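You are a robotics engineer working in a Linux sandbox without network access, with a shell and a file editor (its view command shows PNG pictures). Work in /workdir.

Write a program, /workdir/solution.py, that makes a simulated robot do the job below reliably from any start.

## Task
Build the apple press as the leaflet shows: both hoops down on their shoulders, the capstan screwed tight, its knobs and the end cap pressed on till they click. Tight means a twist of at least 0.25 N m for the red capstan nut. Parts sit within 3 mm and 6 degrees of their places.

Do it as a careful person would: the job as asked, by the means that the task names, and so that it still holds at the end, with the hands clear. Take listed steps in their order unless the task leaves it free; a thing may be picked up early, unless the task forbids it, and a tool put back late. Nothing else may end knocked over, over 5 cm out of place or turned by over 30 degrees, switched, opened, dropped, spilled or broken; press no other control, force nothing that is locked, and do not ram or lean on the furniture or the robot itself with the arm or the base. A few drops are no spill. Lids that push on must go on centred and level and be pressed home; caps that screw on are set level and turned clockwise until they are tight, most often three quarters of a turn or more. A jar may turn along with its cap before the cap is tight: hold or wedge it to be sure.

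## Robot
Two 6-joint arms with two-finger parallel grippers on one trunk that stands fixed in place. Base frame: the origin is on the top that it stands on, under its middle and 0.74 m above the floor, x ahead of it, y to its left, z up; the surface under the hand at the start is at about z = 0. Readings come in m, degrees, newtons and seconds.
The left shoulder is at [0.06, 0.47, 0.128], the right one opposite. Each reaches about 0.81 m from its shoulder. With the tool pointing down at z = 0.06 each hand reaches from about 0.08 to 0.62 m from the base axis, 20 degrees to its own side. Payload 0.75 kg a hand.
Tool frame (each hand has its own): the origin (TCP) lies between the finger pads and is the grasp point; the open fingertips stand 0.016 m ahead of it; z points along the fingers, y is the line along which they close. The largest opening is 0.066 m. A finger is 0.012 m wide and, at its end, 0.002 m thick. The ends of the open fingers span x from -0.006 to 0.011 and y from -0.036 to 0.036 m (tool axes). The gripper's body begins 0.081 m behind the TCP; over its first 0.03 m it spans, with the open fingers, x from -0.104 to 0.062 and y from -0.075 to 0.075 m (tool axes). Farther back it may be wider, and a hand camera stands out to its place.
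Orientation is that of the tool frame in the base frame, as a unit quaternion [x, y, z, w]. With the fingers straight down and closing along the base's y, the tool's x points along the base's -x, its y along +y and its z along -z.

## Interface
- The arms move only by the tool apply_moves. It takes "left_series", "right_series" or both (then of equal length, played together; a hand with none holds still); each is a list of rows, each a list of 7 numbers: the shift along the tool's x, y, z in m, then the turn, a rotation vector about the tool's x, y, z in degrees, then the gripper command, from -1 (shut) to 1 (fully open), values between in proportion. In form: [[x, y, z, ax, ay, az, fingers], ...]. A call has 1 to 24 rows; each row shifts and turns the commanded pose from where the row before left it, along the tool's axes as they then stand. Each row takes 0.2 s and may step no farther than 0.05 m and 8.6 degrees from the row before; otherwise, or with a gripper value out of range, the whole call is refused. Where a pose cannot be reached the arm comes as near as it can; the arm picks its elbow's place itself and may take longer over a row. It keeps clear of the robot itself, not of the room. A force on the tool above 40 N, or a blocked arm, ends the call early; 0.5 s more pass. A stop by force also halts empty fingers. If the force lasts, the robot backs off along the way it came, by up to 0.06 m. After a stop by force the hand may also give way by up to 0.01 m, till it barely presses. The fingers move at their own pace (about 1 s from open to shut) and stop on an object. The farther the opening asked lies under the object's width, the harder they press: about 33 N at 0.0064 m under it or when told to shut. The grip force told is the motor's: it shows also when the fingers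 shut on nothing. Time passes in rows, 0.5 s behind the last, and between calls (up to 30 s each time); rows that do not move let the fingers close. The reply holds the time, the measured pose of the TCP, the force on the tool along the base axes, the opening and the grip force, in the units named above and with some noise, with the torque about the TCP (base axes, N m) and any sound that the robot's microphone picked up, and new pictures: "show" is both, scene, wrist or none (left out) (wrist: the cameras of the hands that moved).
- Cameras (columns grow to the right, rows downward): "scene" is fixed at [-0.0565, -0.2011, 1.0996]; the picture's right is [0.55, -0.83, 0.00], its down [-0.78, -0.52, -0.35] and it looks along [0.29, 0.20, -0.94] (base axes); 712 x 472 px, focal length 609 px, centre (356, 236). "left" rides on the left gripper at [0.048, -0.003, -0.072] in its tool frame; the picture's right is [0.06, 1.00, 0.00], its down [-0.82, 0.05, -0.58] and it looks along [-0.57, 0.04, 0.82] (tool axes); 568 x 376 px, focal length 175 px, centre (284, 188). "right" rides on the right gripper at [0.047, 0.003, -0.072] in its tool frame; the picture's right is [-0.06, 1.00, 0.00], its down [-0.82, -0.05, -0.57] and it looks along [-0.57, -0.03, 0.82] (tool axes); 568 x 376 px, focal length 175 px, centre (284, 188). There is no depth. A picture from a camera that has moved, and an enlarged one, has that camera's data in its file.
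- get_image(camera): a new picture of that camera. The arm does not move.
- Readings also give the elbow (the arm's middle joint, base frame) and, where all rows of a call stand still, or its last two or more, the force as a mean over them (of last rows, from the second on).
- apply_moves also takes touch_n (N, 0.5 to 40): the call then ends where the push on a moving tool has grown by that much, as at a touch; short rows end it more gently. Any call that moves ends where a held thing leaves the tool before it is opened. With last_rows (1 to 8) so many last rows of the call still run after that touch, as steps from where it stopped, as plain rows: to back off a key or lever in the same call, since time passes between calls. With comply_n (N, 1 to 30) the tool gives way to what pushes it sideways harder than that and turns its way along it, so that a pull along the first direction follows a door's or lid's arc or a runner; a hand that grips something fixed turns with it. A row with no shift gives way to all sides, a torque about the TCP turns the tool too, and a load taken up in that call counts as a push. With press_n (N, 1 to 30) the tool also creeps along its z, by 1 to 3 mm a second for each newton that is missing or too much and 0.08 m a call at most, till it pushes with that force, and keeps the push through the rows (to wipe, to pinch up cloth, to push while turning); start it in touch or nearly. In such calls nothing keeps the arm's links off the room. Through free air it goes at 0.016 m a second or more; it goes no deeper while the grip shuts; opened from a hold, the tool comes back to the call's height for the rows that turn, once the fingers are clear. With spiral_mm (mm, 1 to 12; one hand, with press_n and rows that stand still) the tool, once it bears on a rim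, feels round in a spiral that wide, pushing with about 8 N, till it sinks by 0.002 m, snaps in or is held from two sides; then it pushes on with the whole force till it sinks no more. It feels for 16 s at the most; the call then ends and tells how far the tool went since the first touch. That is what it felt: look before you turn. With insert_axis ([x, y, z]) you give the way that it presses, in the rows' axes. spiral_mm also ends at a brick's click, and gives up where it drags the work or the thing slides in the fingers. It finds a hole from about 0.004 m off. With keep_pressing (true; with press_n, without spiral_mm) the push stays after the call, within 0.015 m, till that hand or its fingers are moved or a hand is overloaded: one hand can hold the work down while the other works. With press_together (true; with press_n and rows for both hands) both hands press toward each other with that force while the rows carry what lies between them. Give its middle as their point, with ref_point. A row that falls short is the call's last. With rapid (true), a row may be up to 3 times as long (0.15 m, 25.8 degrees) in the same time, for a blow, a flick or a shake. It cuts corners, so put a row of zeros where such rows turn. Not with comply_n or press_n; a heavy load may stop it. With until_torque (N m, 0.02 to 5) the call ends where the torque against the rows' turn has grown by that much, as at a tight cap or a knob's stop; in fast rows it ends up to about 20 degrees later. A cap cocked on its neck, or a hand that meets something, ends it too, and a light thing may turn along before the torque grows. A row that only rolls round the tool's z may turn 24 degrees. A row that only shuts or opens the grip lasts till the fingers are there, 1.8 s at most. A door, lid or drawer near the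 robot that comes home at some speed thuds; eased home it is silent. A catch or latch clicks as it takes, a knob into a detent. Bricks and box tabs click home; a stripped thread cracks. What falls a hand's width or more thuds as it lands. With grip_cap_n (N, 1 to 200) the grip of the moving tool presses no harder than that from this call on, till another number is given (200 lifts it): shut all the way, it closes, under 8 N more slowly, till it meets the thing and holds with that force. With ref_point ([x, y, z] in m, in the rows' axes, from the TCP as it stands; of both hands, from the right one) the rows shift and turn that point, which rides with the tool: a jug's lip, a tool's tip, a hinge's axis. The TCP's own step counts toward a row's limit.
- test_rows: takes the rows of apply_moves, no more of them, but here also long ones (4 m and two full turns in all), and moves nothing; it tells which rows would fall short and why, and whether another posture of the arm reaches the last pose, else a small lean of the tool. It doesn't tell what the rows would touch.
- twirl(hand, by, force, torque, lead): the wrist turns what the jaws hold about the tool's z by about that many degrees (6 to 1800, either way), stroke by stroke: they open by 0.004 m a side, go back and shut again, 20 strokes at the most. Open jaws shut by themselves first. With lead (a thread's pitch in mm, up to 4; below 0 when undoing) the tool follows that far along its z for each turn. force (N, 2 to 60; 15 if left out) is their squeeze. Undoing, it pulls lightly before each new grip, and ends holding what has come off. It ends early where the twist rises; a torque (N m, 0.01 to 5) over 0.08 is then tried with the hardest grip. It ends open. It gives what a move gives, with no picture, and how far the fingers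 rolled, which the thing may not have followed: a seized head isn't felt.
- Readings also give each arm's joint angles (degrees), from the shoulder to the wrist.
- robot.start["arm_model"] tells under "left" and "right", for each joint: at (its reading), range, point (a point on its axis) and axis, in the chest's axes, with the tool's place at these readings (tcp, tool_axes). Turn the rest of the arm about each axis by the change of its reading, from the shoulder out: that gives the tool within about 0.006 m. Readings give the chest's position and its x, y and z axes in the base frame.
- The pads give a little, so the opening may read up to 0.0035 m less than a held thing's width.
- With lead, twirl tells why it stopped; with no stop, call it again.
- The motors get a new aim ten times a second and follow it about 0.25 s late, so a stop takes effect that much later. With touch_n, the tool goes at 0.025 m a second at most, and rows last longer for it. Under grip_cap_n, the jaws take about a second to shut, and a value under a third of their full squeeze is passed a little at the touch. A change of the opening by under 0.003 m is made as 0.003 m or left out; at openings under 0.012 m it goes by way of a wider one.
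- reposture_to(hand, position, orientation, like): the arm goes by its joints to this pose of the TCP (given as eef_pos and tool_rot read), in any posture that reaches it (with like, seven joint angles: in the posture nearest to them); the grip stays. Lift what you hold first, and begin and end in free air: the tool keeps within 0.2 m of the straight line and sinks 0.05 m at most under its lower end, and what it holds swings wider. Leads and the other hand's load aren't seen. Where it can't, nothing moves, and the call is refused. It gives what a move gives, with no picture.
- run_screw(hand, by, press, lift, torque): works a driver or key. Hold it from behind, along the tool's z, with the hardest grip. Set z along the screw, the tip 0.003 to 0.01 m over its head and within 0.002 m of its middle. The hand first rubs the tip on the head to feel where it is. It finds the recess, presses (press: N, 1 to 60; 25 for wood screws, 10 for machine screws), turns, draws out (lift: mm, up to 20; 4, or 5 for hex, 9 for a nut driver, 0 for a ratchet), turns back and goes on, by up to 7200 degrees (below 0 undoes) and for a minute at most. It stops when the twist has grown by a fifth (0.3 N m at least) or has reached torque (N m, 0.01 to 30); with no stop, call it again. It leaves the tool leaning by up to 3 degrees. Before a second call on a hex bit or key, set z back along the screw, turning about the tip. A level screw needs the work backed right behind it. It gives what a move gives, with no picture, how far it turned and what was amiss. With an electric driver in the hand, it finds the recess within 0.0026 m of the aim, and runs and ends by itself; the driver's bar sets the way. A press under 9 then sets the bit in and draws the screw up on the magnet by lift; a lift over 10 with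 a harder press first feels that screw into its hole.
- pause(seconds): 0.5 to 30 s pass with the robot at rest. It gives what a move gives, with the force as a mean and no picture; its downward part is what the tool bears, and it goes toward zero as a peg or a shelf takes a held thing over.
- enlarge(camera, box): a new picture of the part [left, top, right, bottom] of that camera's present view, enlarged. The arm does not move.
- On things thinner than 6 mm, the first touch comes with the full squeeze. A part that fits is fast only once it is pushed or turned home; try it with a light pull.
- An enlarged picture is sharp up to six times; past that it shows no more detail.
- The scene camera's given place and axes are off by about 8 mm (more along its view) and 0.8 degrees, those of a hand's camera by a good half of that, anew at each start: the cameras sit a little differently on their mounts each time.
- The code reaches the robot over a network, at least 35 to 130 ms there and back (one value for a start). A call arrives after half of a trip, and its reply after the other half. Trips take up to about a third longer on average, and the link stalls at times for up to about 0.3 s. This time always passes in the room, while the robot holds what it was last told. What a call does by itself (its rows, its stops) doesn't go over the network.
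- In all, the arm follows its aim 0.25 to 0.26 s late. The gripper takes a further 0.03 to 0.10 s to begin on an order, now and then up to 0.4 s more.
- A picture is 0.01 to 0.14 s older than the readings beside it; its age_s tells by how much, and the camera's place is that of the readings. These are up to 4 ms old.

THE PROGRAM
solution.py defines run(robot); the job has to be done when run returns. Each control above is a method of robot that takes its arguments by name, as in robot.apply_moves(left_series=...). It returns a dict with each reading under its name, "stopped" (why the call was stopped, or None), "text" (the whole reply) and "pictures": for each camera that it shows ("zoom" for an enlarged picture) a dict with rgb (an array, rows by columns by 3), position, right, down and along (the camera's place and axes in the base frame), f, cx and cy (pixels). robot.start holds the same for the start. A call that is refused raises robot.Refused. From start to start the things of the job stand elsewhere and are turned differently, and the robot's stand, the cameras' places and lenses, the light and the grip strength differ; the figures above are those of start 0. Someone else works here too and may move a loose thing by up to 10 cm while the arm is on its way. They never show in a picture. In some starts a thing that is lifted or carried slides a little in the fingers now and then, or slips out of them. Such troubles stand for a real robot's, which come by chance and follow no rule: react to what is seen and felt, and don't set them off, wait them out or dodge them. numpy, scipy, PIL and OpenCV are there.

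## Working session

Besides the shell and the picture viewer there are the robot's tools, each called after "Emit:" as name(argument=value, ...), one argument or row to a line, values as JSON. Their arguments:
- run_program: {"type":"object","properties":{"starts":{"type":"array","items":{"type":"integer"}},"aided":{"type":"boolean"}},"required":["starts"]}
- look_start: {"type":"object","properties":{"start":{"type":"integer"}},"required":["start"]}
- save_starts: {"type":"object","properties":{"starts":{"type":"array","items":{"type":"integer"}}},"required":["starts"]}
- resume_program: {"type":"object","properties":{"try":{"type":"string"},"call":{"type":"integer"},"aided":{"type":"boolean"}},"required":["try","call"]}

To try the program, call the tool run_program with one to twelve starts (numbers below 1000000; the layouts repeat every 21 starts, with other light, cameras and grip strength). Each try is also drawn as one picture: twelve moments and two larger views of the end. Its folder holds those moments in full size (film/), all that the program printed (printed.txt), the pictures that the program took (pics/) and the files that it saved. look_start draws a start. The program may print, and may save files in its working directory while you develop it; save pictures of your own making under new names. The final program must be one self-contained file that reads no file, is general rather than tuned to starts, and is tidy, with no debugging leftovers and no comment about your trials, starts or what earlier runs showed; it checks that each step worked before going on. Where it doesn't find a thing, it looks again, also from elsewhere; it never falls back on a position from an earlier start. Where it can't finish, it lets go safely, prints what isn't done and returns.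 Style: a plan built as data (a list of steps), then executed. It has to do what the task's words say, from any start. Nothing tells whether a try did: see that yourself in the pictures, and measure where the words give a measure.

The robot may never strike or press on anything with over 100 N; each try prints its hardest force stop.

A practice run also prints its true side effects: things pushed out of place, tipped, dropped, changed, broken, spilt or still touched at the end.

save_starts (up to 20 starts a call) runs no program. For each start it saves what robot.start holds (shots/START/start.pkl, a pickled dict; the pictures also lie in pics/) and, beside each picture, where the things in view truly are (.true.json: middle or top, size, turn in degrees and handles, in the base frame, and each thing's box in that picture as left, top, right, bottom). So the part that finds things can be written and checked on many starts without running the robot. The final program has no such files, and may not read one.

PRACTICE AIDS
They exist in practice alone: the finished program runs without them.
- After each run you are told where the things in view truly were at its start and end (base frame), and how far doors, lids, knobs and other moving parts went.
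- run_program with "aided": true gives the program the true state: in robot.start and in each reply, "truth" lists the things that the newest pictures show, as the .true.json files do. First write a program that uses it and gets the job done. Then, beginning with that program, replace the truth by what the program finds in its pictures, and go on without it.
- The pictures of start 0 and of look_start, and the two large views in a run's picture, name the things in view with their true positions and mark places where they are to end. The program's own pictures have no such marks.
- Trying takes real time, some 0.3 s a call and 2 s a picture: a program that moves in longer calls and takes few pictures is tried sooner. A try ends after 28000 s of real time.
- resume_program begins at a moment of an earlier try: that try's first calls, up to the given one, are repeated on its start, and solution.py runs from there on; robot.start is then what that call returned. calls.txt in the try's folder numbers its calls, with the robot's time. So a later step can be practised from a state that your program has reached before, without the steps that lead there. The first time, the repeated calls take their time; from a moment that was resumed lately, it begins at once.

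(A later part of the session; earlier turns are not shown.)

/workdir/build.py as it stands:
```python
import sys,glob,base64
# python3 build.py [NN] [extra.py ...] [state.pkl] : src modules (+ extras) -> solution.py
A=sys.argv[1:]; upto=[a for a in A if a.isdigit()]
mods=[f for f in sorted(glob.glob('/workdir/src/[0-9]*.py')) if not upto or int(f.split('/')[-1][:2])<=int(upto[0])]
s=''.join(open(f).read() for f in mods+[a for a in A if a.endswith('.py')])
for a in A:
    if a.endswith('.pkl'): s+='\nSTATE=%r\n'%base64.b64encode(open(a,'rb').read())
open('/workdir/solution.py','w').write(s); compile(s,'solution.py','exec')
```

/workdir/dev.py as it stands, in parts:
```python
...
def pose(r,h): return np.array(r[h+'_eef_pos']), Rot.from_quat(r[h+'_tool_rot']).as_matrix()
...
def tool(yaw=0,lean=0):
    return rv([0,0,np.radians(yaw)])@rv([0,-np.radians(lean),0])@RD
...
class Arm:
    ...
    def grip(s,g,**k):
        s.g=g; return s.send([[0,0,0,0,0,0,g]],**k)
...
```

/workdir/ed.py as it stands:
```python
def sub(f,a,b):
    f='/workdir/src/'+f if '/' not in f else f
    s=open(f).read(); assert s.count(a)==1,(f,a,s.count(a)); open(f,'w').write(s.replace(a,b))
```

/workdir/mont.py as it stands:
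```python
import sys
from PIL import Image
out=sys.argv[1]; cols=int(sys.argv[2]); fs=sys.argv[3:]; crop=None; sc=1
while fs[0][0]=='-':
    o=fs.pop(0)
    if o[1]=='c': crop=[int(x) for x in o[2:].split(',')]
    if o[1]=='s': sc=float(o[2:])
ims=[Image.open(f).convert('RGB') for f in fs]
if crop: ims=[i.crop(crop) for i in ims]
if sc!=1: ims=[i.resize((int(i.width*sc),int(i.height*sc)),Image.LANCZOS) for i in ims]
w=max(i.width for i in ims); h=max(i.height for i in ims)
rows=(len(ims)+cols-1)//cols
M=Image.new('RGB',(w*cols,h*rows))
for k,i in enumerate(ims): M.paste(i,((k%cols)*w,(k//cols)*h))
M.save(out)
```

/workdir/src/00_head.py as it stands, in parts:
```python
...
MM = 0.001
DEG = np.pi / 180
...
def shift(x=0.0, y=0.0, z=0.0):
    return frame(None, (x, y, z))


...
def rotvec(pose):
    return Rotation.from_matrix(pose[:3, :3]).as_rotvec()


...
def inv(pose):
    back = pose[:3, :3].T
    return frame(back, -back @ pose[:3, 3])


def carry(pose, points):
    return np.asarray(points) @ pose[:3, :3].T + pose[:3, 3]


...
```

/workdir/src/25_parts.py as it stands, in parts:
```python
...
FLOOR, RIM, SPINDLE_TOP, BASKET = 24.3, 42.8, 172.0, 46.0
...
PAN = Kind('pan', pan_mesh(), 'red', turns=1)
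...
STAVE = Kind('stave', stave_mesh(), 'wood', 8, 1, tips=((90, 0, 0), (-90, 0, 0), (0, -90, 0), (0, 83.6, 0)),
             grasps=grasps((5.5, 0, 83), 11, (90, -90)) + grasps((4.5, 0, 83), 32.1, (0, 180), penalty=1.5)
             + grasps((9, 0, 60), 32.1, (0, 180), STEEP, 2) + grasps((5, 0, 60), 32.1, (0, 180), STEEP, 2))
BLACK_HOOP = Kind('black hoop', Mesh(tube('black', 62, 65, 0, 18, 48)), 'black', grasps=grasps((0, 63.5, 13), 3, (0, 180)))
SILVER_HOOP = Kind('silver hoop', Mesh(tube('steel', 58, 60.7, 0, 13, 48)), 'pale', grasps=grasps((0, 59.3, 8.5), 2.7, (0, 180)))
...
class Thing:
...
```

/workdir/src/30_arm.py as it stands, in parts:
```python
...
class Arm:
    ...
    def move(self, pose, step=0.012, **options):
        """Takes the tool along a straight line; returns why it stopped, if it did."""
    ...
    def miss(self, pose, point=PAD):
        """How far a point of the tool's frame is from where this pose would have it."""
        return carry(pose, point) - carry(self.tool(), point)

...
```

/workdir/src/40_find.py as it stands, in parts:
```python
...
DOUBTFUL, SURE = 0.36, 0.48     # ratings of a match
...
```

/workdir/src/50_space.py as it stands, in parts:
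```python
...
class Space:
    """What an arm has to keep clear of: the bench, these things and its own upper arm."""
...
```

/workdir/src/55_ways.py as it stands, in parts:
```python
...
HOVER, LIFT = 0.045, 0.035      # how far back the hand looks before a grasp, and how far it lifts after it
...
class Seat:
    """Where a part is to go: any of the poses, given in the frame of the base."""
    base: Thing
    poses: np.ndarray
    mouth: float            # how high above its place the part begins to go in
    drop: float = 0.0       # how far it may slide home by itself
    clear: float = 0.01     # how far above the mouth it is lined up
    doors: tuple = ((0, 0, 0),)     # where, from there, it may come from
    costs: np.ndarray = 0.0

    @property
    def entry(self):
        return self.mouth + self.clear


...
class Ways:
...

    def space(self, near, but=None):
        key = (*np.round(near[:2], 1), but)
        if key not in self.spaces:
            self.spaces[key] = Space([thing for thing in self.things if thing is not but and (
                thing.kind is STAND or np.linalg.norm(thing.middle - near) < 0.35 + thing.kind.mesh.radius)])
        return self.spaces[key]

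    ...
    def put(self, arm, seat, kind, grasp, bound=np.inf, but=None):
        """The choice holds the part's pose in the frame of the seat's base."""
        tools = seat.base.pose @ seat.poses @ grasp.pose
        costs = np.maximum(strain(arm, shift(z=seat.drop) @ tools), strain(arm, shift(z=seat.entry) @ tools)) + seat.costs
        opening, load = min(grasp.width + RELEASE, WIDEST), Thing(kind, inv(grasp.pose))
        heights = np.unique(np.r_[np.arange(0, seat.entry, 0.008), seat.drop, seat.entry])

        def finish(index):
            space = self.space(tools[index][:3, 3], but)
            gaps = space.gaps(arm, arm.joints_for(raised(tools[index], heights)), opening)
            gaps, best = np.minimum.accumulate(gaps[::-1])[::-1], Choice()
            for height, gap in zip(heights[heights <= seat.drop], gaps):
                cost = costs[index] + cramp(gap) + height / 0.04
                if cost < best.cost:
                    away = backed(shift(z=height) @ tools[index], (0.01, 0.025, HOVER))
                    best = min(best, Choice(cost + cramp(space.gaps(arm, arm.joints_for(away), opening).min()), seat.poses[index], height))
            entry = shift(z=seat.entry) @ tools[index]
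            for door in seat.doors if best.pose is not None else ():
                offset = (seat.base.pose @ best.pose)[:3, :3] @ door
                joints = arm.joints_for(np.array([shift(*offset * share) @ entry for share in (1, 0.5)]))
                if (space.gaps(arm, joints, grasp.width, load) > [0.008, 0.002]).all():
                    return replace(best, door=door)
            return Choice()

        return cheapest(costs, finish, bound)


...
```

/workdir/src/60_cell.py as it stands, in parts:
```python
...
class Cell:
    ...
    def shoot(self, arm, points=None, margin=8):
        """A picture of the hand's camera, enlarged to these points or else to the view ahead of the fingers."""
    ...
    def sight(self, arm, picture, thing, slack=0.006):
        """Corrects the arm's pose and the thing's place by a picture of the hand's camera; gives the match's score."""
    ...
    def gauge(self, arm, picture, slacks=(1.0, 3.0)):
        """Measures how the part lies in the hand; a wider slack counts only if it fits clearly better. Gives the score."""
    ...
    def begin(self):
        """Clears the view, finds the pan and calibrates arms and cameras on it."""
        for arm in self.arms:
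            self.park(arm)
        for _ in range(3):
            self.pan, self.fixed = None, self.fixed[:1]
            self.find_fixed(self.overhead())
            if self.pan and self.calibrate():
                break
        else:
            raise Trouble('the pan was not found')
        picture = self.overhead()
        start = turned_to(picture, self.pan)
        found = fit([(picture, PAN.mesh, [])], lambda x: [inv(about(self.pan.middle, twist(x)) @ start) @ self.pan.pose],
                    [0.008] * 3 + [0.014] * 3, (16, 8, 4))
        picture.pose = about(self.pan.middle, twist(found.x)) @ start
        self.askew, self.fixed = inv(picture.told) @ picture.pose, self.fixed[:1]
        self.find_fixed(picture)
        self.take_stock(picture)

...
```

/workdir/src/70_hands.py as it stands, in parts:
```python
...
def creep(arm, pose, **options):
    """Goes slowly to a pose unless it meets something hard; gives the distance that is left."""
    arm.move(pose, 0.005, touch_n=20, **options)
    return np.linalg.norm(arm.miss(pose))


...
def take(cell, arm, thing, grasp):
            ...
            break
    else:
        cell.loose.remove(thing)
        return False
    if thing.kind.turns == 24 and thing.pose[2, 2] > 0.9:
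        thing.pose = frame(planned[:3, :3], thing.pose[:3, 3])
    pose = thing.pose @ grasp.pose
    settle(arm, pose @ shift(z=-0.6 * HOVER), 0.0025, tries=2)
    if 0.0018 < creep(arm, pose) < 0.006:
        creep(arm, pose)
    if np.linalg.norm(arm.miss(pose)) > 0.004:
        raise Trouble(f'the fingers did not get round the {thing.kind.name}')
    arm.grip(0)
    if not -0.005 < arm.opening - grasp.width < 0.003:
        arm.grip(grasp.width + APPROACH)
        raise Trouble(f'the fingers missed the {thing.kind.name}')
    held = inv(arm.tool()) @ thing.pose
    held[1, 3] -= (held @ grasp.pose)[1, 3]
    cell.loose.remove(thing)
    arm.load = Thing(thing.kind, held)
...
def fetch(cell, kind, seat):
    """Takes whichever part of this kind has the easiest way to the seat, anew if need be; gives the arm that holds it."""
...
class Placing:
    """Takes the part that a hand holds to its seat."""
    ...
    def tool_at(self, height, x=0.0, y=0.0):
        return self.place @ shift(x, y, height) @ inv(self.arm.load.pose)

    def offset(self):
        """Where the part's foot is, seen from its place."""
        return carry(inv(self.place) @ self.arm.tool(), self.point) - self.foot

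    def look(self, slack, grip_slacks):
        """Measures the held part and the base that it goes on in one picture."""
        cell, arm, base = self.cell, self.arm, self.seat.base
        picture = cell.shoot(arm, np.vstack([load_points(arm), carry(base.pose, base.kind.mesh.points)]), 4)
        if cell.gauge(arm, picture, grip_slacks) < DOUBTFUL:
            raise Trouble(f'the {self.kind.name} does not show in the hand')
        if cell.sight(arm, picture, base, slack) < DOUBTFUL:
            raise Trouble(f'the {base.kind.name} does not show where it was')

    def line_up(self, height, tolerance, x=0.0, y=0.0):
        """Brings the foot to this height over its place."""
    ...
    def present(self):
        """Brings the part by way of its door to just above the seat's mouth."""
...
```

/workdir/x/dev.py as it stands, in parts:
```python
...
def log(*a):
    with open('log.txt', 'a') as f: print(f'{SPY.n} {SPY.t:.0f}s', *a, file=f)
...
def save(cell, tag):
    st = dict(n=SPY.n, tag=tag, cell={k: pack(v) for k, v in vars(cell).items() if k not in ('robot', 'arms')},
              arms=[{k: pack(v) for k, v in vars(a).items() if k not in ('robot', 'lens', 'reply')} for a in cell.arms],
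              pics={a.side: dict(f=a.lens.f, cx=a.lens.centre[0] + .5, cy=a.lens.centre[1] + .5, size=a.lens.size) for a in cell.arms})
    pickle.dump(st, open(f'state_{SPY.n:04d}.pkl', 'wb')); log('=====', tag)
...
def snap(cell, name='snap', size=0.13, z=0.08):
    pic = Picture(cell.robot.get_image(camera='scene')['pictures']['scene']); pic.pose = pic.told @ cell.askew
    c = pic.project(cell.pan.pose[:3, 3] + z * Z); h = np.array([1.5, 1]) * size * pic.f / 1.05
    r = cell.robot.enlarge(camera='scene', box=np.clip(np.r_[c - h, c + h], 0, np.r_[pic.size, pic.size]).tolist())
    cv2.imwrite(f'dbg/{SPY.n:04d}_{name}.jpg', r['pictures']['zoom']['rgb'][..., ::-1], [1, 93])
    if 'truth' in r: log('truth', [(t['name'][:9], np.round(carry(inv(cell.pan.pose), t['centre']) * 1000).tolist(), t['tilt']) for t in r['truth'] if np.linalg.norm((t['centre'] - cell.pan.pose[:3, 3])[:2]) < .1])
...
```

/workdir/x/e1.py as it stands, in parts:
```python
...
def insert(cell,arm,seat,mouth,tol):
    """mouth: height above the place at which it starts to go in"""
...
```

Emit:
run_program(
  starts=[0,1,2,5,6,9],
  aided=true,
)

```text
start 0: the program ran to its end; ended at 646 s after 374 calls; force stops 0; side effects: none; picture: runs/021_start0/film.png
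truly, at the start (base frame, m): red press pan middle [0.336, -0.022, 0.086], turned -89.0 degrees; oak stave middle [0.291, 0.377, 0.049], turned -13.0 degrees; oak stave middle [0.496, 0.286, 0.049], turned 32.0 degrees; oak stave middle [0.088, 0.23, 0.049], turned -15.0 degrees; oak stave middle [0.067, 0.296, 0.049], turned -106.0 degrees; oak stave middle [0.506, 0.059, 0.049], turned -46.0 degrees; oak stave middle [0.443, 0.221, 0.049], turned 20.0 degrees; oak stave middle [0.437, 0.367, 0.049], turned -173.0 degrees; oak stave middle [0.089, 0.177, 0.049], turned 21.0 degrees; steel drain plate middle [0.392, -0.188, 0.009], turned -73.0 degrees; black hoop middle [0.193, -0.344, 0.009], turned -8.0 degrees; silver hoop middle [0.601, 0.279, 0.007], turned 1.0 degrees; wooden press plate middle [0.164, 0.034, 0.014], turned -90.0 degrees; round beech block middle [0.399, 0.153, 0.014], turned -130.0 degrees; round beech block middle [0.52, 0.153, 0.014], turned 174.0 degrees; brass thrust washer middle [0.316, -0.403, 0.005], turned -103.0 degrees
truly, at the end (base frame, m): red press pan middle [0.336, -0.022, 0.086], turned -89.0 degrees; oak stave middle [0.403, -0.022, 0.075], turned -89.0 degrees; oak stave middle [0.291, -0.023, 0.075], turned 91.0 degrees; oak stave middle [0.347, -0.078, 0.075], turned -179.0 degrees; oak stave middle [0.385, 0.018, 0.075], turned -44.0 degrees; oak stave middle [0.346, 0.033, 0.075], turned 1.0 degrees; oak stave middle [0.308, -0.062, 0.075], turned 136.0 degrees; oak stave middle [0.307, 0.017, 0.075], turned 46.0 degrees; oak stave middle [0.387, -0.061, 0.075], turned -134.0 degrees; steel drain plate middle [0.347, -0.022, 0.035], turned -63.0 degrees; black hoop middle [0.193, -0.344, 0.009], turned -8.0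 degrees; silver hoop middle [0.601, 0.279, 0.007], turned 1.0 degrees; wooden press plate middle [0.164, 0.034, 0.014], turned -90.0 degrees; round beech block middle [0.399, 0.153, 0.014], turned -130.0 degrees; round beech block middle [0.52, 0.153, 0.014], turned 174.0 degrees; brass thrust washer middle [0.316, -0.403, 0.005], turned -103.0 degrees

start 1: the program ran to its end; ended at 488 s after 336 calls; force stops 0; side effects: none; picture: runs/021_start1/film.png
truly, at the start (base frame, m): red press pan middle [0.345, -0.04, 0.086], turned -90.0 degrees; oak stave middle [0.548, 0.325, 0.049], turned -148.0 degrees; oak stave middle [0.364, 0.126, 0.049], turned -125.0 degrees; oak stave middle [0.121, 0.12, 0.049], turned 62.0 degrees; oak stave middle [0.45, -0.113, 0.016], turned 159.0 degrees; oak stave middle [0.354, 0.409, 0.049], turned -1.0 degrees; oak stave middle [0.261, 0.237, 0.057], turned -122.0 degrees; oak stave middle [0.158, -0.114, 0.049], turned -174.0 degrees; oak stave middle [0.125, 0.266, 0.049], turned 2.0 degrees; steel drain plate middle [0.147, -0.208, 0.009], turned 159.0 degrees; black hoop middle [0.292, -0.431, 0.009], turned -42.0 degrees; silver hoop middle [0.407, 0.243, 0.007], turned -97.0 degrees; wooden press plate middle [0.401, -0.207, 0.014], turned -87.0 degrees; round beech block middle [0.051, 0.132, 0.014], turned -35.0 degrees; round beech block middle [0.522, -0.004, 0.014], turned -178.0 degrees; brass thrust washer middle [0.51, -0.078, 0.005], turned -17.0 degrees
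truly, at the end (base frame, m): red press pan middle [0.345, -0.04, 0.086], turned -90.0 degrees; oak stave middle [0.3, -0.04, 0.075], turned 90.0 degrees; oak stave middle [0.394, -0.079, 0.075], turned -135.0 degrees; oak stave middle [0.316, 0.0, 0.075], turned 45.0 degrees; oak stave middle [0.45, -0.113, 0.016], turned 159.0 degrees; oak stave middle [0.355, 0.016, 0.075], turned 0.0 degrees; oak stave middle [0.411, -0.04, 0.075], turned -90.0 degrees; oak stave middle [0.355, -0.095, 0.075], turned -180.0 degrees; oak stave middle [0.316, -0.079, 0.075], turned 135.0 degrees; steel drain plate middle [0.354, -0.039, 0.035], turned 175.0 degrees; black hoop middle [0.292, -0.431, 0.009], turned -42.0 degrees; silver hoop middle [0.407, 0.243, 0.007], turned -97.0 degrees; wooden press plate middle [0.401, -0.207, 0.014], turned -87.0 degrees; round beech block middle [0.051, 0.132, 0.014], turned -35.0 degrees; round beech block middle [0.522, -0.004, 0.014], turned -178.0 degrees; brass thrust washer middle [0.51, -0.078, 0.005], turned -17.0 degrees
no stave was found that a hand can bring
no stave was found that a hand can bring
no stave was found that a hand can bring

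start 2: the program ran to its end; ended at 297 s after 176 calls; force stops 0; side effects: ap stave1 is still touched; picture: runs/021_start2/film.png
truly, at the start (base frame, m): red press pan middle [0.345, 0.06, 0.086], turned -90.0 degrees; oak stave middle [0.341, 0.466, 0.049], turned -132.0 degrees; oak stave middle [0.423, 0.41, 0.049], turned 31.0 degrees; oak stave middle [0.522, 0.177, 0.049], turned -155.0 degrees; oak stave middle [0.191, 0.078, 0.049], turned -27.0 degrees; oak stave middle [0.061, 0.222, 0.049], turned 118.0 degrees; oak stave middle [0.09, 0.0, 0.049], turned 117.0 degrees; oak stave middle [0.357, 0.342, 0.049], turned -179.0 degrees; steel drain plate middle [0.217, -0.116, 0.009], turned -72.0 degrees; black hoop middle [0.307, -0.354, 0.009], turned -143.0 degrees; silver hoop middle [0.46, 0.279, 0.007], turned 83.0 degrees; wooden press plate middle [0.375, -0.191, 0.014], turned 109.0 degrees; round beech block middle [0.141, 0.177, 0.014], turned 33.0 degrees; round beech block middle [0.517, 0.002, 0.014], turned -174.0 degrees; brass thrust washer middle [0.333, -0.073, 0.005], turned -32.0 degrees; red capstan nut middle [0.491, -0.287, 0.016], turned 73.0 degrees
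truly, at the end (base frame, m): red press pan middle [0.345, 0.06, 0.086], turned -90.0 degrees; oak stave middle [0.341, 0.466, 0.049], turned -132.0 degrees; oak stave middle [0.413, 0.061, 0.103], turned -90.0 degrees; oak stave middle [0.522, 0.177, 0.049], turned -155.0 degrees; oak stave middle [0.394, 0.02, 0.075], turned -135.0 degrees; oak stave middle [0.061, 0.222, 0.049], turned 118.0 degrees; oak stave middle [0.316, 0.1, 0.075], turned 45.0 degrees; oak stave middle [0.357, 0.342, 0.049], turned -179.0 degrees; steel drain plate middle [0.355, 0.059, 0.035], turned -72.0 degrees; black hoop middle [0.307, -0.354, 0.009], turned -143.0 degrees; silver hoop middle [0.46, 0.279, 0.007], turned 83.0 degrees; wooden press plate middle [0.375, -0.191, 0.014], turned 109.0 degrees; round beech block middle [0.141, 0.177, 0.014], turned 33.0 degrees; round beech block middle [0.517, 0.002, 0.014], turned -174.0 degrees; brass thrust washer middle [0.333, -0.073, 0.005], turned -32.0 degrees; red capstan nut middle [0.491, -0.287, 0.016], turned 73.0 degrees
the stave does not show in the hand
EXC Trouble('the stave does not show in the hand')

start 5: the program ran to its end; ended at 584 s after 334 calls; force stops 0; side effects: none; picture: runs/021_start5/film.png
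truly, at the start (base frame, m): red press pan middle [0.351, 0.061, 0.086], turned -91.0 degrees; oak stave middle [0.458, 0.472, 0.049], turned 52.0 degrees; oak stave middle [0.219, 0.27, 0.057], turned -90.0 degrees; oak stave middle [0.133, 0.265, 0.049], turned -114.0 degrees; oak stave middle [0.268, 0.495, 0.049], turned -50.0 degrees; oak stave middle [0.415, 0.219, 0.049], turned -7.0 degrees; oak stave middle [0.36, 0.201, 0.049], turned -160.0 degrees; oak stave middle [0.349, 0.485, 0.049], turned 44.0 degrees; steel drain plate middle [0.136, -0.069, 0.009], turned -33.0 degrees; black hoop middle [0.226, -0.354, 0.009], turned -92.0 degrees; silver hoop middle [0.428, 0.347, 0.007], turned -92.0 degrees; wooden press plate middle [0.27, -0.166, 0.014], turned 86.0 degrees; round beech block middle [0.033, 0.305, 0.014], turned 45.0 degrees; round beech block middle [0.495, 0.161, 0.014], turned -94.0 degrees; brass thrust washer middle [0.478, -0.119, 0.005], turned -126.0 degrees; red capstan nut middle [0.501, -0.22, 0.016], turned -109.0 degrees
truly, at the end (base frame, m): red press pan middle [0.351, 0.061, 0.086], turned -91.0 degrees; oak stave middle [0.4, 0.021, 0.075], turned -136.0 degrees; oak stave middle [0.306, 0.062, 0.075], turned 89.0 degrees; oak stave middle [0.323, 0.101, 0.075], turned 45.0 degrees; oak stave middle [0.417, 0.061, 0.075], turned -91.0 degrees; oak stave middle [0.321, 0.022, 0.075], turned 134.0 degrees; oak stave middle [0.362, 0.117, 0.075], turned -1.0 degrees; oak stave middle [0.36, 0.006, 0.075], turned 179.0 degrees; oak stave middle [0.401, 0.1, 0.075], turned -46.0 degrees; steel drain plate middle [0.362, 0.061, 0.035], turned -25.0 degrees; black hoop middle [0.226, -0.354, 0.009], turned -92.0 degrees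; silver hoop middle [0.428, 0.347, 0.007], turned -92.0 degrees; wooden press plate middle [0.27, -0.166, 0.014], turned 86.0 degrees; round beech block middle [0.033, 0.305, 0.014], turned 45.0 degrees; round beech block middle [0.495, 0.161, 0.014], turned -94.0 degrees; brass thrust washer middle [0.478, -0.119, 0.005], turned -126.0 degrees
the fingers did not get round the stave

start 6: the program ran to its end; ended at 689 s after 428 calls; force stops 0; side effects: none; picture: runs/021_start6/film.png
truly, at the start (base frame, m): red press pan middle [0.245, -0.04, 0.086], turned -90.0 degrees; oak stave middle [-0.051, 0.302, 0.049], turned -18.0 degrees; oak stave middle [0.04, 0.267, 0.049], turned -88.0 degrees; oak stave middle [0.056, 0.176, 0.049], turned -70.0 degrees; oak stave middle [0.263, 0.12, 0.049], turned -153.0 degrees; oak stave middle [0.308, 0.174, 0.049], turned 66.0 degrees; oak stave middle [0.153, 0.254, 0.057], turned -72.0 degrees; oak stave middle [0.406, 0.058, 0.049], turned 126.0 degrees; oak stave middle [0.409, -0.113, 0.049], turned -97.0 degrees; steel drain plate middle [0.145, -0.208, 0.009], turned -86.0 degrees; black hoop middle [0.265, -0.355, 0.009], turned 67.0 degrees; silver hoop middle [0.44, 0.287, 0.007], turned 37.0 degrees; wooden press plate middle [0.3, -0.204, 0.014], turned -86.0 degrees; round beech block middle [0.212, 0.349, 0.014], turned 116.0 degrees; round beech block middle [0.338, 0.101, 0.014], turned 140.0 degrees; brass thrust washer middle [0.1, -0.109, 0.005], turned 82.0 degrees
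truly, at the end (base frame, m): red press pan middle [0.245, -0.04, 0.086], turned -90.0 degrees; oak stave middle [0.2, -0.04, 0.075], turned 90.0 degrees; oak stave middle [0.255, 0.016, 0.075], turned 0.0 degrees; oak stave middle [0.255, -0.096, 0.075], turned 180.0 degrees; oak stave middle [0.295, -0.001, 0.075], turned -45.0 degrees; oak stave middle [0.215, -0.079, 0.075], turned 135.0 degrees; oak stave middle [0.31, -0.04, 0.075], turned -90.0 degrees; oak stave middle [0.216, -0.001, 0.075], turned 45.0 degrees; oak stave middle [0.294, -0.079, 0.075], turned -135.0 degrees; steel drain plate middle [0.255, -0.04, 0.035], turned -83.0 degrees; black hoop middle [0.265, -0.355, 0.009], turned 67.0 degrees; silver hoop middle [0.44, 0.287, 0.007], turned 37.0 degrees; wooden press plate middle [0.3, -0.204, 0.014], turned -86.0 degrees; round beech block middle [0.212, 0.349, 0.014], turned 116.0 degrees; round beech block middle [0.338, 0.101, 0.014], turned 140.0 degrees; brass thrust washer middle [0.1, -0.109, 0.005], turned 82.0 degrees

start 9: the program ran to its end; ended at 515 s after 308 calls; force stops 0; side effects: none; picture: runs/021_start9/film.png
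truly, at the start (base frame, m): red press pan middle [0.346, 0.075, 0.086], turned -88.0 degrees; oak stave middle [0.099, 0.149, 0.049], turned -129.0 degrees; oak stave middle [0.194, -0.003, 0.049], turned -161.0 degrees; oak stave middle [0.057, 0.229, 0.049], turned 162.0 degrees; oak stave middle [0.156, 0.242, 0.049], turned 4.0 degrees; oak stave middle [0.152, 0.111, 0.049], turned 164.0 degrees; oak stave middle [0.441, 0.25, 0.049], turned 71.0 degrees; oak stave middle [0.37, 0.404, 0.049], turned 56.0 degrees; oak stave middle [0.213, 0.079, 0.049], turned 83.0 degrees; steel drain plate middle [0.174, -0.113, 0.009], turned -71.0 degrees; black hoop middle [0.151, -0.27, 0.009], turned 113.0 degrees; silver hoop middle [0.516, 0.451, 0.007], turned 126.0 degrees; wooden press plate middle [0.468, -0.277, 0.014], turned -59.0 degrees; round beech block middle [0.361, 0.232, 0.014], turned -100.0 degrees; round beech block middle [0.506, 0.244, 0.014], turned 57.0 degrees; brass thrust washer middle [0.42, -0.148, 0.005], turned 61.0 degrees
truly, at the end (base frame, m): red press pan middle [0.346, 0.075, 0.086], turned -88.0 degrees; oak stave middle [0.397, 0.037, 0.075], turned -133.0 degrees; oak stave middle [0.358, 0.02, 0.075], turned -178.0 degrees; oak stave middle [0.394, 0.116, 0.075], turned -43.0 degrees; oak stave middle [0.412, 0.077, 0.075], turned -88.0 degrees; oak stave middle [0.301, 0.073, 0.075], turned 92.0 degrees; oak stave middle [0.318, 0.035, 0.075], turned 137.0 degrees; oak stave middle [0.355, 0.131, 0.075], turned 2.0 degrees; oak stave middle [0.316, 0.114, 0.075], turned 46.0 degrees; steel drain plate middle [0.356, 0.075, 0.035], turned -54.0 degrees; black hoop middle [0.151, -0.27, 0.009], turned 113.0 degrees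; silver hoop middle [0.516, 0.451, 0.007], turned 126.0 degrees; wooden press plate middle [0.468, -0.277, 0.014], turned -59.0 degrees; round beech block middle [0.361, 0.232, 0.014], turned -100.0 degrees; round beech block middle [0.506, 0.244, 0.014], turned 57.0 degrees; brass thrust washer middle [0.42, -0.148, 0.005], turned 61.0 degrees
```

```bash
cd /workdir; tail -32 runs/021_start2/log.txt | head -18 | cut -c1-230; ls runs/021_start2/dbg | tail -4; grep -n -B14 TROUBLE runs/021_start5/log.txt | cut -c1-230; python3 mont.py pics/m.png 2 -s0.7 $(ls runs/021_start2/dbg/* | tail -4)
```

```text
169 283s   apply l n=8  p=[419.2 415.5 123.5] F=[1.  0.4 0.4] T=[ 0.05  0.12 -0.03] o=9.7 
169 283s     miss [-1.08 -0.43 -0.61] q [0.07 0.01 0.   0.29 0.24 0.02] at [ 19.  -5. 121. -26.  51.  72.]
170 283s gauge stave 0.63 [ 0.04  0.06 -0.06][-0.45  0.18  0.  ]
170 283s ===== has stave
171 292s   apply l n=24  p=[444.6  68.6 163.1] F=[-3.6  3.3 -0.4] T=[ 0.02  0.02 -0.01] o=9.7 
172 293s   apply l n=3  p=[443.9  68.8 162.8] F=[-3.3  1.9 -1.4] T=[-0.06  0.01  0.06] o=9.7 
172 293s     miss [ 3.29  1.27 -0.08] q [-0.26  0.12 -0.16 -0.14 -0.25  0.16] at [ 36.  28.  70.  32.  67. -58.]
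173 293s gauge stave 0.53 [ 2.8  -0.04 -0.52][ 0.2  -2.34 -0.58]
173 293s sight pan 0.67 tool moved [0.79 0.5  0.62] [-0.76 -1.01 -0.03] thing [-0.79 -0.51] -0.1
174 294s   apply l n=4  p=[444.5  66.2 161.2] F=[ 3.2 -2.5  0.3] T=[ 0.04  0.09 -0.02] o=9.7 
174 294s     miss [-0.1  -0.14  1.06] q [-0.02 -0.   -0.18  0.09  0.19 -0.05] at [ 37.  30.  66.  29.  71. -55.]
174 294s line_up None [35.17  0.28 32.44] tilt [ 0.08 -0.04  0.09] drop 0.0 (0.035, 0, 0.005)
175 297s   apply l n=8  p=[411.9  65.5 156.8] F=[ 0.2 -0.4 -0.9] T=[ 0.09 -0.03 -0.01] o=9.7 
175 297s     miss [-1.79 -0.47  0.64] q [ 0.18 -0.19  0.17 -0.05  0.    0.04] at [ 40.  24.  75.  29.  66. -54.]
175 297s line_up None [ 1.74  0.43 27.86] tilt [-0.03  0.03  0.16] drop 0.0 (0.035, 0, 0.005)
176 297s gauge stave 0.36 [-0.  0. -0.][0. 0. 0.]
176 297s TROUBLE the stave does not show in the hand
176 297s Traceback (most recent call last):
0170_gauge.jpg
0173_gauge.jpg
0173_sight.jpg
0176_gauge.jpg
106-112 179s   apply l n=24  p=[273.4 569.9 286.6] F=[3.12 1.41 2.3 ] T=[ 0.05 -0.04 -0.01] o=34.3 
107-113 180s   apply l n=1  p=[273.5 569.9 286.5] F=[ 0.7 -1.7  0.6] T=[-0.01  0.09  0.03] o=34.3 
108-113 180s     miss [ 1.87  0.6  -0.59] q [ 0.18  0.57 -0.34 -0.12  0.13  0.2 ] at [-25. -23. 101.   0. 101.  -0.]
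109-114 186s   apply r n=24  p=[199.6  86.7 173.2] F=[-2.3 -6.6 -1.8] T=[-0.07  0.02 -0.02] o=24.7 
110-115 188s   apply r n=8  p=[ 75.9 141.4 142.1] F=[-0.9 -4.2 -1.9] T=[ 0.04  0.   -0.06] o=24.7 
111-115 188s     miss [1.88 1.89 1.75] q [-0.11  0.13 -0.49 -0.13 -0.09  0.08] at [ 82.  37.  58.  25.  62. -43.]
112-116 188s review: lost [] new [] moved [7. 8. 7.] missing []
113-117 188s sight stave 0.68 tool moved [-0.29  0.91 -1.65] [-0.33 -0.03 -0.01] thing [ 0.3  -0.91] 0.0
114-118 190s   apply r n=5  p=[ 70.5 154.5 130.6] F=[-0.4 -3.  -1.2] T=[ 0.01 -0.06 -0.05] o=24.7 
115-118 190s     miss [ 0.39  0.91 -0.7 ] q [-0.03  0.2  -0.21  0.02 -0.07  0.01] at [ 82.  40.  55.  24.  61. -42.]
116-119 192s   apply r n=9 {'touch_n': 20} p=[ 67.  167.9 107.8] F=[0.1 3.5 0.7] T=[-0.04  0.02  0.  ] o=24.7 
117-119 192s     miss [-2.6  -0.56 -1.39] q [ 0.23 -0.03  0.31  0.04 -0.17 -0.05] at [ 83.  44.  52.  24.  60. -42.]
118-120 194s   apply r n=4 {'touch_n': 20} p=[ 63.9 166.3 102.4] F=[ 0.5  3.9 -1.4] T=[0.04 0.01 0.02] o=24.7 
119-120 194s     miss [0.49 1.23 3.92] q [-0.06 -0.03 -0.6   0.05  0.32 -0.05] at [ 83.  44.  53.  24.  59. -42.]
120:120 194s TROUBLE the fingers did not get round the stave
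```

View /workdir/pics/m.png

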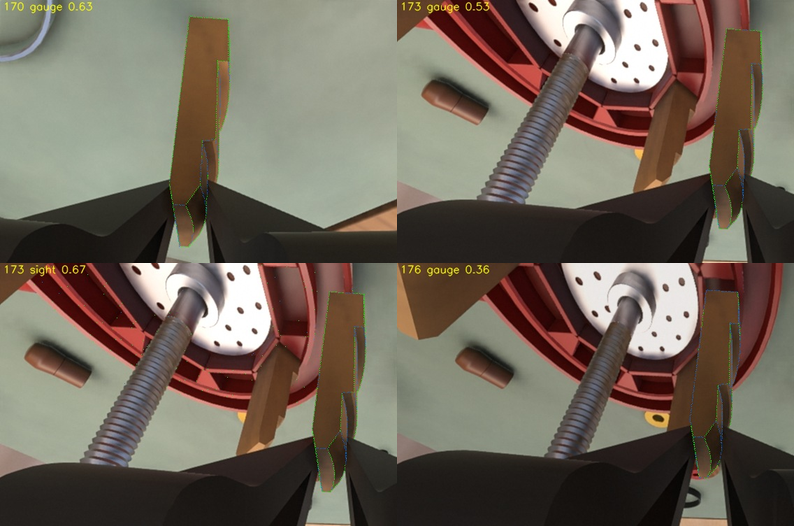

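```bash
cd /workdir && cat > /tmp/e.py <<'E'
import sys; sys.path.insert(0,'/workdir')
from ed import sub
sub('70_hands.py',"if cell.gauge(arm, picture, grip_slacks) < DOUBTFUL:","if cell.gauge(arm, picture, grip_slacks) < DOUBTFUL / 2:")
sub('70_hands.py','''    if 0.0018 < creep(arm, pose) < 0.006:
        creep(arm, pose)
    if np.linalg.norm(arm.miss(pose)) > 0.004:
''','''    for _ in range(3):
        if not 0.0018 < creep(arm, pose) < 0.007:
            break
    if arm.miss(pose) @ pose[:3, 2] > 0.004 or np.linalg.norm(arm.miss(pose)) > 0.006:
''')
sub('55_ways.py',"    costs: np.ndarray = 0.0\n","    yielding: tuple = ()    # things that give way to a finger\n")
sub('55_ways.py'," + seat.costs","")
sub('55_ways.py','''    def space(self, near, but=None):
        key = (*np.round(near[:2], 1), but)
        if key not in self.spaces:
            self.spaces[key] = Space([thing for thing in self.things if thing is not but and (''','''    def space(self, near, *but):
        key = (*np.round(near[:2], 1), *but)
        if key not in self.spaces:
            self.spaces[key] = Space([thing for thing in self.things if thing not in but and (''')
sub('55_ways.py',"self.space(tools[index][:3, 3], but)","self.space(tools[index][:3, 3], but, *seat.yielding)")
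E
python3 /tmp/e.py; cat > x/e6.py <<'E'

def note(p,tag): log(tag,p.offset()/MM,'tilt',rotvec(inv(p.place)@p.arm.tool()@p.arm.load.pose)/DEG,'drop',p.choice.drop,'grip at',carry(inv(p.place),p.arm.tool()[:3,3])/MM)
def hoop_seat(cell,kind,height,release):
    return Seat(cell.pan,shift(z=height*MM)@kind.twins,(SPINDLE_TOP-height)*MM,(release-height)*MM,0.018,yielding=tuple(t for t in cell.built if t.kind is STAVE))
def experiment(cell):
    for kind,height,gate in ((BLACK_HOOP,55.3,97.3),(SILVER_HOOP,97.3,115.3)):
        seat=hoop_seat(cell,kind,height,gate-4); arm=fetch(cell,kind,seat); save(cell,'has '+kind.name)
        p=Placing(cell,arm,seat); p.present(); note(p,'presented')
        p.look(0.003,(0.3,1.5)); p.line_up((130-height)*MM,0.0015); note(p,'over staves')
        p.look(0.003,(0.3,1.5)); p.line_up((gate+6-height)*MM,0.0008); note(p,'over gate')
        p.look(0.003,(0.3,1.5)); note(p,'over gate'); snap(cell)
        arm.move(p.tool_at((gate-5-height)*MM),0.002,free=False); note(p,'in'); p.look(0.003,(0.3,1.5)); note(p,'in'); snap(cell)
        arm.grip(0.008); arm.load=None; arm.move(arm.tool()@shift(z=-HOVER),0.009)
        cell.built.append(Thing(kind,p.place)); snap(cell)
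        pic=cell.shoot(arm,carry(cell.pan.pose,PAN.mesh.points),4); cell.sight(arm,pic,cell.pan); save(cell,kind.name+' in')
E
for s in 0 5 6 9; do ls runs/021_start$s/state* | tail -1; done; python3 build.py x/dev.py x/e6.py runs/021_start0/state_0374.pkl
```

```text
runs/021_start0/state_0374.pkl
runs/021_start5/state_0334.pkl
runs/021_start6/state_0428.pkl
runs/021_start9/state_0308.pkl
```

Emit:
resume_program(
  try="021_start0",
  call=374,
  aided=true,
)

```text
start 0: the program ran to its end; ended at 741 s after 65 calls; force stops 0; side effects: none; picture: runs/022_start0/film.png
truly, at the start (base frame, m): red press pan middle [0.336, -0.022, 0.086], turned -89.0 degrees; oak stave middle [0.291, 0.377, 0.049], turned -13.0 degrees; oak stave middle [0.496, 0.286, 0.049], turned 32.0 degrees; oak stave middle [0.088, 0.23, 0.049], turned -15.0 degrees; oak stave middle [0.067, 0.296, 0.049], turned -106.0 degrees; oak stave middle [0.506, 0.059, 0.049], turned -46.0 degrees; oak stave middle [0.443, 0.221, 0.049], turned 20.0 degrees; oak stave middle [0.437, 0.367, 0.049], turned -173.0 degrees; oak stave middle [0.089, 0.177, 0.049], turned 21.0 degrees; steel drain plate middle [0.392, -0.188, 0.009], turned -73.0 degrees; black hoop middle [0.193, -0.344, 0.009], turned -8.0 degrees; silver hoop middle [0.601, 0.279, 0.007], turned 1.0 degrees; wooden press plate middle [0.164, 0.034, 0.014], turned -90.0 degrees; round beech block middle [0.399, 0.153, 0.014], turned -130.0 degrees; round beech block middle [0.52, 0.153, 0.014], turned 174.0 degrees; brass thrust washer middle [0.316, -0.403, 0.005], turned -103.0 degrees
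truly, at the end (base frame, m): red press pan middle [0.336, -0.022, 0.086], turned -89.0 degrees; oak stave middle [0.403, -0.022, 0.075], turned -89.0 degrees; oak stave middle [0.291, -0.023, 0.075], turned 91.0 degrees; oak stave middle [0.347, -0.078, 0.075], turned -179.0 degrees; oak stave middle [0.385, 0.017, 0.075], turned -44.0 degrees; oak stave middle [0.346, 0.033, 0.075], turned 1.0 degrees; oak stave middle [0.308, -0.062, 0.075], turned 136.0 degrees; oak stave middle [0.307, 0.017, 0.075], turned 47.0 degrees; oak stave middle [0.387, -0.061, 0.075], turned -134.0 degrees; steel drain plate middle [0.347, -0.022, 0.035], turned -63.0 degrees; black hoop middle [0.346, -0.023, 0.067], turned -6.0 degrees; silver hoop middle [0.347, -0.021, 0.107], turned 16.0 degrees; wooden press plate middle [0.164, 0.034, 0.014], turned -90.0 degrees; round beech block middle [0.399, 0.153, 0.014], turned -130.0 degrees; round beech block middle [0.52, 0.153, 0.014], turned 174.0 degrees; brass thrust washer middle [0.316, -0.403, 0.005], turned -103.0 degrees
```

```bash
cd /workdir; grep -v "miss \[" runs/022_start0/log.txt | cut -c1-330 | sed -e "s/('oak stave[^)]*), //g"; ls runs/022_start0/dbg
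```

```text
375 656s   apply l n=23  p=[275.3 570.7 285.9] F=[ 0.1 -1.   0.3] T=[-0.06  0.06  0.01] o=19.7 
376 660s   apply r n=17  p=[ 131.2 -317.4   68.3] F=[-1.8  0.1 -0.1] T=[-0.01  0.   -0.1 ] o=16.8 
377 660s review: lost [] new [] moved [3.] missing []
378 660s sight black hoop 0.60 tool moved [ 0.25 -0.05  0.04] [ 0.25  0.21 -0.04] thing [-0.25  0.05] 0.0
379 662s   apply r n=5  p=[ 136.1 -313.1   50.5] F=[ 1.7  0.9 -0.2] T=[ 0.02 -0.02  0.04] o=16.8 
380 665s   apply r n=9 {'touch_n': 20} p=[ 138.3 -307.7   24.6] F=[ 0.1 -0.5  1.6] T=[-0.05 -0.01 -0.04] o=16.8 
381 666s   apply r n=1  p=[ 138.5 -307.6   24.6] F=[-1.27  0.48  1.56] T=[-0.07 -0.03 -0.12] o=2.0 
382 668s   apply r n=9  p=[ 136.1 -308.1   57.7] F=[-0.1  0.7 -2.9] T=[ 0.11  0.08 -0.02] o=2.0 
383 668s gauge black hoop 0.68 [ 0.   -0.26  1.48][-0.11  0.47 -0.24]
383 668s ===== has black hoop
384 673s   apply r n=18  p=[287.1  13.3 214.2] F=[-3.7 -5.9 -4.1] T=[ 0.14  0.11 -0.01] o=2.0 
385 673s gauge black hoop 0.65 [ 0.07 -0.02  0.05][-0.05 -0.05  0.01]
385 673s sight pan 0.60 tool moved [ 0.28  0.27 -0.19] [0.26 0.11 0.01] thing [-0.28 -0.26] 0.1
386 675s   apply r n=4  p=[291.7  14.5 214.3] F=[ 1.7  5.1 -0.4] T=[0.   0.1  0.05] o=2.0 
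386 675s presented [  0.96  -0.82 132.  ] tilt [-0.13  0.18  0.12] drop 0.016 grip at [  3.74  63.04 158.07]
387 675s gauge black hoop 0.64 [0.02 0.   0.02][-0.02  0.01 -0.  ]
387 675s sight pan 0.63 tool moved [ 0.17  0.01 -0.08] [0.08 0.03 0.02] thing [-0.04 -0.02] -0.1
388 678s   apply r n=11  p=[291.3  15.7 154.4] F=[2.9 6.1 0.2] T=[0.   0.11 0.02] o=2.0 
389 679s   apply r n=4  p=[290.5  14.5 153.5] F=[3.1 5.5 0. ] T=[ 0.03  0.06 -0.01] o=2.0 
390 681s   apply r n=4  p=[289.9  13.5 153.3] F=[ 0.9  4.3 -2. ] T=[ 0.05  0.06 -0.01] o=2.0 
391 682s   apply r n=4  p=[290.4  12.6 156.1] F=[ 0.7  0.7 -1.4] T=[0.02 0.12 0.  ] o=2.0 
391 682s over staves [-1.37 -0.47 74.03] tilt [-0.11  0.37  0.04] drop 0.016 grip at [  1.6   63.38 100.15]
392 682s gauge black hoop 0.57 [ 0.06 -0.06  0.3 ][-0.1   0.2   0.03]
392 682s sight pan 0.63 tool moved [-0.04 -0.03 -0.17] [-0.02  0.01  0.  ] thing [0.01 0.  ] -0.0
393 685s   apply r n=7  p=[289.7  13.1 130.7] F=[-1.  -1.1 -1.8] T=[ 0.01  0.14 -0.01] o=2.0 
394 686s   apply r n=4  p=[290.2  13.7 131.1] F=[-0.9  0.1 -1.5] T=[ 0.01  0.12 -0.03] o=2.0 
394 686s over gate [-0.42  0.36 48.7 ] tilt [-0.1   0.14  0.03] drop 0.016 grip at [ 2.43 64.29 75.15]
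395 686s gauge black hoop 0.53 [ 0.01 -0.04 -0.01][-0.2  -0.09  0.05]
395 686s sight pan 0.66 tool moved [ 0.07  0.   -0.2 ] [0.11 0.14 0.02] thing [-0.02 -0.01] -0.1
395 686s over gate [-0.34  0.38 48.08] tilt [0.28 0.04 0.12] drop 0.016 grip at [ 2.4  64.22 74.95]
397 686s truth [('red press', [-10.0, 0.0, 86.0], 0), ('stee
398 689s   apply r n=6  p=[291.4  14.  119.7] F=[ 1.3  0.2 -0.2] T=[0.02 0.11 0.08] o=2.0 
398 689s in [ 0.62 -0.57 37.23] tilt [-0.11  0.04  0.17] drop 0.016 grip at [ 3.3  63.46 63.66]
399 689s gauge black hoop 0.49 [-0.05  0.04 -0.24][ 0.09 -0.25 -0.02]
399 689s sight pan 0.65 tool moved [0.12 0.12 0.17] [-0.24  0.08 -0.  ] thing [-0.03 -0.02] 0.1
399 689s in [ 0.78 -0.63 37.81] tilt [-0.25  0.03  0.11] drop 0.016 grip at [ 3.57 63.4  63.83]
401 689s truth [('red press', [-10.0, 0.0, 86.0], 0), ('stee
402 690s   apply r n=1  p=[288.3  15.5 119.2] F=[0.34 0.64 2.03] T=[-0.06  0.04  0.05] o=8.1 
403 693s   apply r n=9  p=[283.4   9.  165.3] F=[-1.4 -2.2 -1.5] T=[ 0.03  0.   -0.03] o=8.1 
405 693s truth [('red press', [-10.0, 0.0, 86.0], 0), ('stee
406 693s sight pan 0.64 tool moved [ 0.04 -0.    0.48] [0.01 0.04 0.  ] thing [-0.04  0.  ] -0.0
406 693s ===== black hoop in
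407 700s   apply r n=24  p=[ 277.6 -569.4  286.9] F=[ 3.4 -1.   2.3] T=[-0.02 -0.05 -0.02] o=8.1 
408 701s   apply r n=2  p=[ 277.2 -569.2  286.8] F=[ 0.   0.2 -0.8] T=[-0.03 -0.08 -0.03] o=8.1 
409 705s   apply l n=19  p=[608.4 340.1  67. ] F=[-1.7  0.5  0.2] T=[ 0.04  0.07 -0.02] o=16.8 
410 705s review: lost [] new [] moved [3.] missing []
411 705s sight silver hoop 0.54 tool moved [-1.22  0.86  3.44] [ 0.04 -1.26 -0.09] thing [ 1.22 -0.86] 0.0
412 707s   apply l n=5  p=[613.  341.9  46.3] F=[-2.5  0.2 -1.1] T=[-0.05 -0.08 -0.01] o=16.8 
413 711s   apply l n=9 {'touch_n': 20} p=[616.  341.   18.5] F=[-3.3  0.9 -1.7] T=[-0.04 -0.02 -0.02] o=16.8 
414 713s   apply l n=4 {'touch_n': 20} p=[619.5 339.7  21.9] F=[ 3.2 -0.7 -0.6] T=[-0.01 -0.03  0.01] o=16.8 
415 714s   apply l n=4 {'touch_n': 20} p=[617.2 340.1  19.4] F=[ 3.7  0.1 -0.6] T=[ 0.03  0.07 -0.01] o=16.8 
416 715s   apply l n=1  p=[617.3 340.   19.4] F=[ 3.8  -0.68 -0.16] T=[0.03 0.06 0.01] o=2.6 
417 718s   apply l n=9  p=[617.1 340.   51.8] F=[ 4.3 -1.  -0.8] T=[ 0.1  -0.01  0.  ] o=2.6 
418 718s gauge silver hoop 0.49 [-0.06  0.14  0.76][ 0.81  0.21 -0.47]
418 718s ===== has silver hoop
419 724s   apply l n=21  p=[343.2  47.5 211.7] F=[-3.2  3.8 -3.4] T=[ 0.06 -0.03 -0.1 ] o=2.6 
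420 724s gauge silver hoop 0.49 [ 0.17 -0.12 -0.03][-0.58  0.46  0.1 ]
420 724s sight pan 0.71 tool moved [-0.35  0.11  0.5 ] [ 0.34 -0.3  -0.01] thing [ 0.35 -0.12] -0.1
421 725s   apply l n=4  p=[346.8  44.9 208.5] F=[ 2.5 -4.9  1.1] T=[0.06 0.   0.02] o=2.6 
421 725s presented [ 0.5  -1.22 89.85] tilt [-0.02 -0.05  0.06] drop 0.0 grip at [  1.36  57.99 109.26]
422 725s gauge silver hoop 0.52 [-0.01 -0.07 -0.14][-0.17 -0.06  0.01]
422 725s sight pan 0.74 tool moved [-0.23  0.29 -0.13] [0.1  0.06 0.02] thing [ 0.06 -0.11] -0.2
423 729s   apply l n=11  p=[347.1  44.7 151.6] F=[ 1.6 -3.9  0.4] T=[0.13 0.05 0.06] o=2.6 
423 729s over staves [-0.1  -0.3  33.34] tilt [-0.24  0.15  0.13] drop 0.0 grip at [ 0.79 59.1  52.38]
424 729s gauge silver hoop 0.49 [ 0.03 -0.    0.05][ 0.03 -0.01 -0.03]
424 729s sight pan 0.70 tool moved [ 0.51 -1.25 -0.37] [0.04 0.05 0.  ] thing [-0.13  0.35] 0.2
425 731s   apply l n=5  p=[345.8  46.9 140.6] F=[ 0.4 -0.5 -2.3] T=[ 0.03 -0.05  0.02] o=2.6 
426 732s   apply l n=4  p=[346.4  45.5 143.3] F=[ 1.3 -3.   0.1] T=[ 0.04 -0.04  0.03] o=2.6 
427 734s   apply l n=4  p=[346.1  46.9 143.2] F=[ 1.3 -3.5  0.4] T=[0.15 0.   0.02] o=2.6 
427 734s over gate [-0.14  0.48 24.35] tilt [-0.02  0.41  0.27] drop 0.0 grip at [ 0.71 59.8  43.66]
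428 734s gauge silver hoop 0.50 [0.06 0.06 0.2 ][ 0.17  0.05 -0.07]
428 734s sight pan 0.70 tool moved [ 0.05 -0.23  0.04] [0.17 0.03 0.01] thing [-0.01  0.05] -0.0
428 734s over gate [-0.06  0.31 24.19] tilt [-0.04  0.5   0.37] drop 0.0 grip at [ 0.73 59.53 43.69]
430 734s truth [('red press', [-10.0, 0.0, 86.0], 0), ('oak s
431 736s   apply l n=6  p=[346.8  47.1 131.4] F=[1.5 0.1 0.5] T=[ 0.08  0.08 -0.09] o=2.6 
431 736s in [ 0.2   0.63 12.5 ] tilt [0.05 0.13 0.  ] drop 0.0 grip at [ 1.24 59.82 32.09]
432 736s gauge silver hoop 0.59 [-0.08  0.04 -0.28][-0.19 -0.35  0.03]
432 736s sight pan 0.71 tool moved [ 0.13 -0.06 -0.23] [-0.01 -0.04  0.02] thing [-0.03  0.  ] -0.1
432 736s in [ 0.47  0.63 12.38] tilt [ 0.23 -0.26  0.09] drop 0.0 grip at [ 1.33 59.76 31.86]
434 736s truth [('red press', [-10.0, 0.0, 86.0], 0), ('oak s
435 738s   apply l n=1  p=[347.2  47.3 131. ] F=[0.06 0.43 2.28] T=[0.06 0.06 0.  ] o=7.0 
436 740s   apply l n=9  p=[338.3  48.2 176.2] F=[-0.1 -0.7  0.6] T=[-0.01 -0.03 -0.01] o=7.0 
438 740s truth [('red press', [-10.0, 0.0, 86.0], 0), ('oak s
439 740s sight pan 0.69 tool moved [0.14 0.3  0.35] [-0.1   0.16  0.01] thing [-0.14 -0.3 ] -0.0
439 740s ===== silver hoop in
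439 740s cpu 10.624609495
0377_review.jpg
0378_sight.jpg
0383_gauge.jpg
0385_gauge.jpg
0385_sight.jpg
0387_gauge.jpg
0387_sight.jpg
0392_gauge.jpg
0392_sight.jpg
0395_gauge.jpg
0395_sight.jpg
0397_snap.jpg
0399_gauge.jpg
0399_sight.jpg
0401_snap.jpg
0405_snap.jpg
0406_sight.jpg
0410_review.jpg
0411_sight.jpg
0418_gauge.jpg
0420_gauge.jpg
0420_sight.jpg
0422_gauge.jpg
0422_sight.jpg
0424_gauge.jpg
0424_sight.jpg
0428_gauge.jpg
0428_sight.jpg
0430_snap.jpg
0432_gauge.jpg
0432_sight.jpg
0434_snap.jpg
0438_snap.jpg
0439_sight.jpg
```

```bash
cd /workdir && d=runs/022_start0/dbg; python3 mont.py pics/m.png 3 -s0.75 $d/0395_sight.jpg $d/0405_snap.jpg $d/0406_sight.jpg $d/0428_sight.jpg $d/0438_snap.jpg $d/0439_sight.jpg; grep truth runs/022_start0/log.txt | tail -4 | sed -e "s/('oak stave[^)]*), //g"
```

```text
405 693s truth [('red press', [-10.0, 0.0, 86.0], 0), ('steel dra', [1.0, 0.0, 35.0], 0), ('black hoo', [-0.0, 0.0, 67.0], 0)]
430 734s truth [('red press', [-10.0, 0.0, 86.0], 0), ('steel dra', [1.0, 0.0, 35.0], 0), ('black hoo', [-0.0, 0.0, 67.0], 0), ('silver ho', [-0.0, 1.0, 130.0], 1)]
434 736s truth [('red press', [-10.0, 0.0, 86.0], 0), ('steel dra', [1.0, 0.0, 35.0], 0), ('black hoo', [-0.0, 0.0, 67.0], 0), ('silver ho', [-0.0, 1.0, 118.0], 1)]
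438 740s truth [('red press', [-10.0, 0.0, 86.0], 0), ('steel dra', [1.0, 0.0, 35.0], 0), ('black hoo', [-0.0, -1.0, 67.0], 0), ('silver ho', [1.0, 1.0, 107.0], 0)]
```

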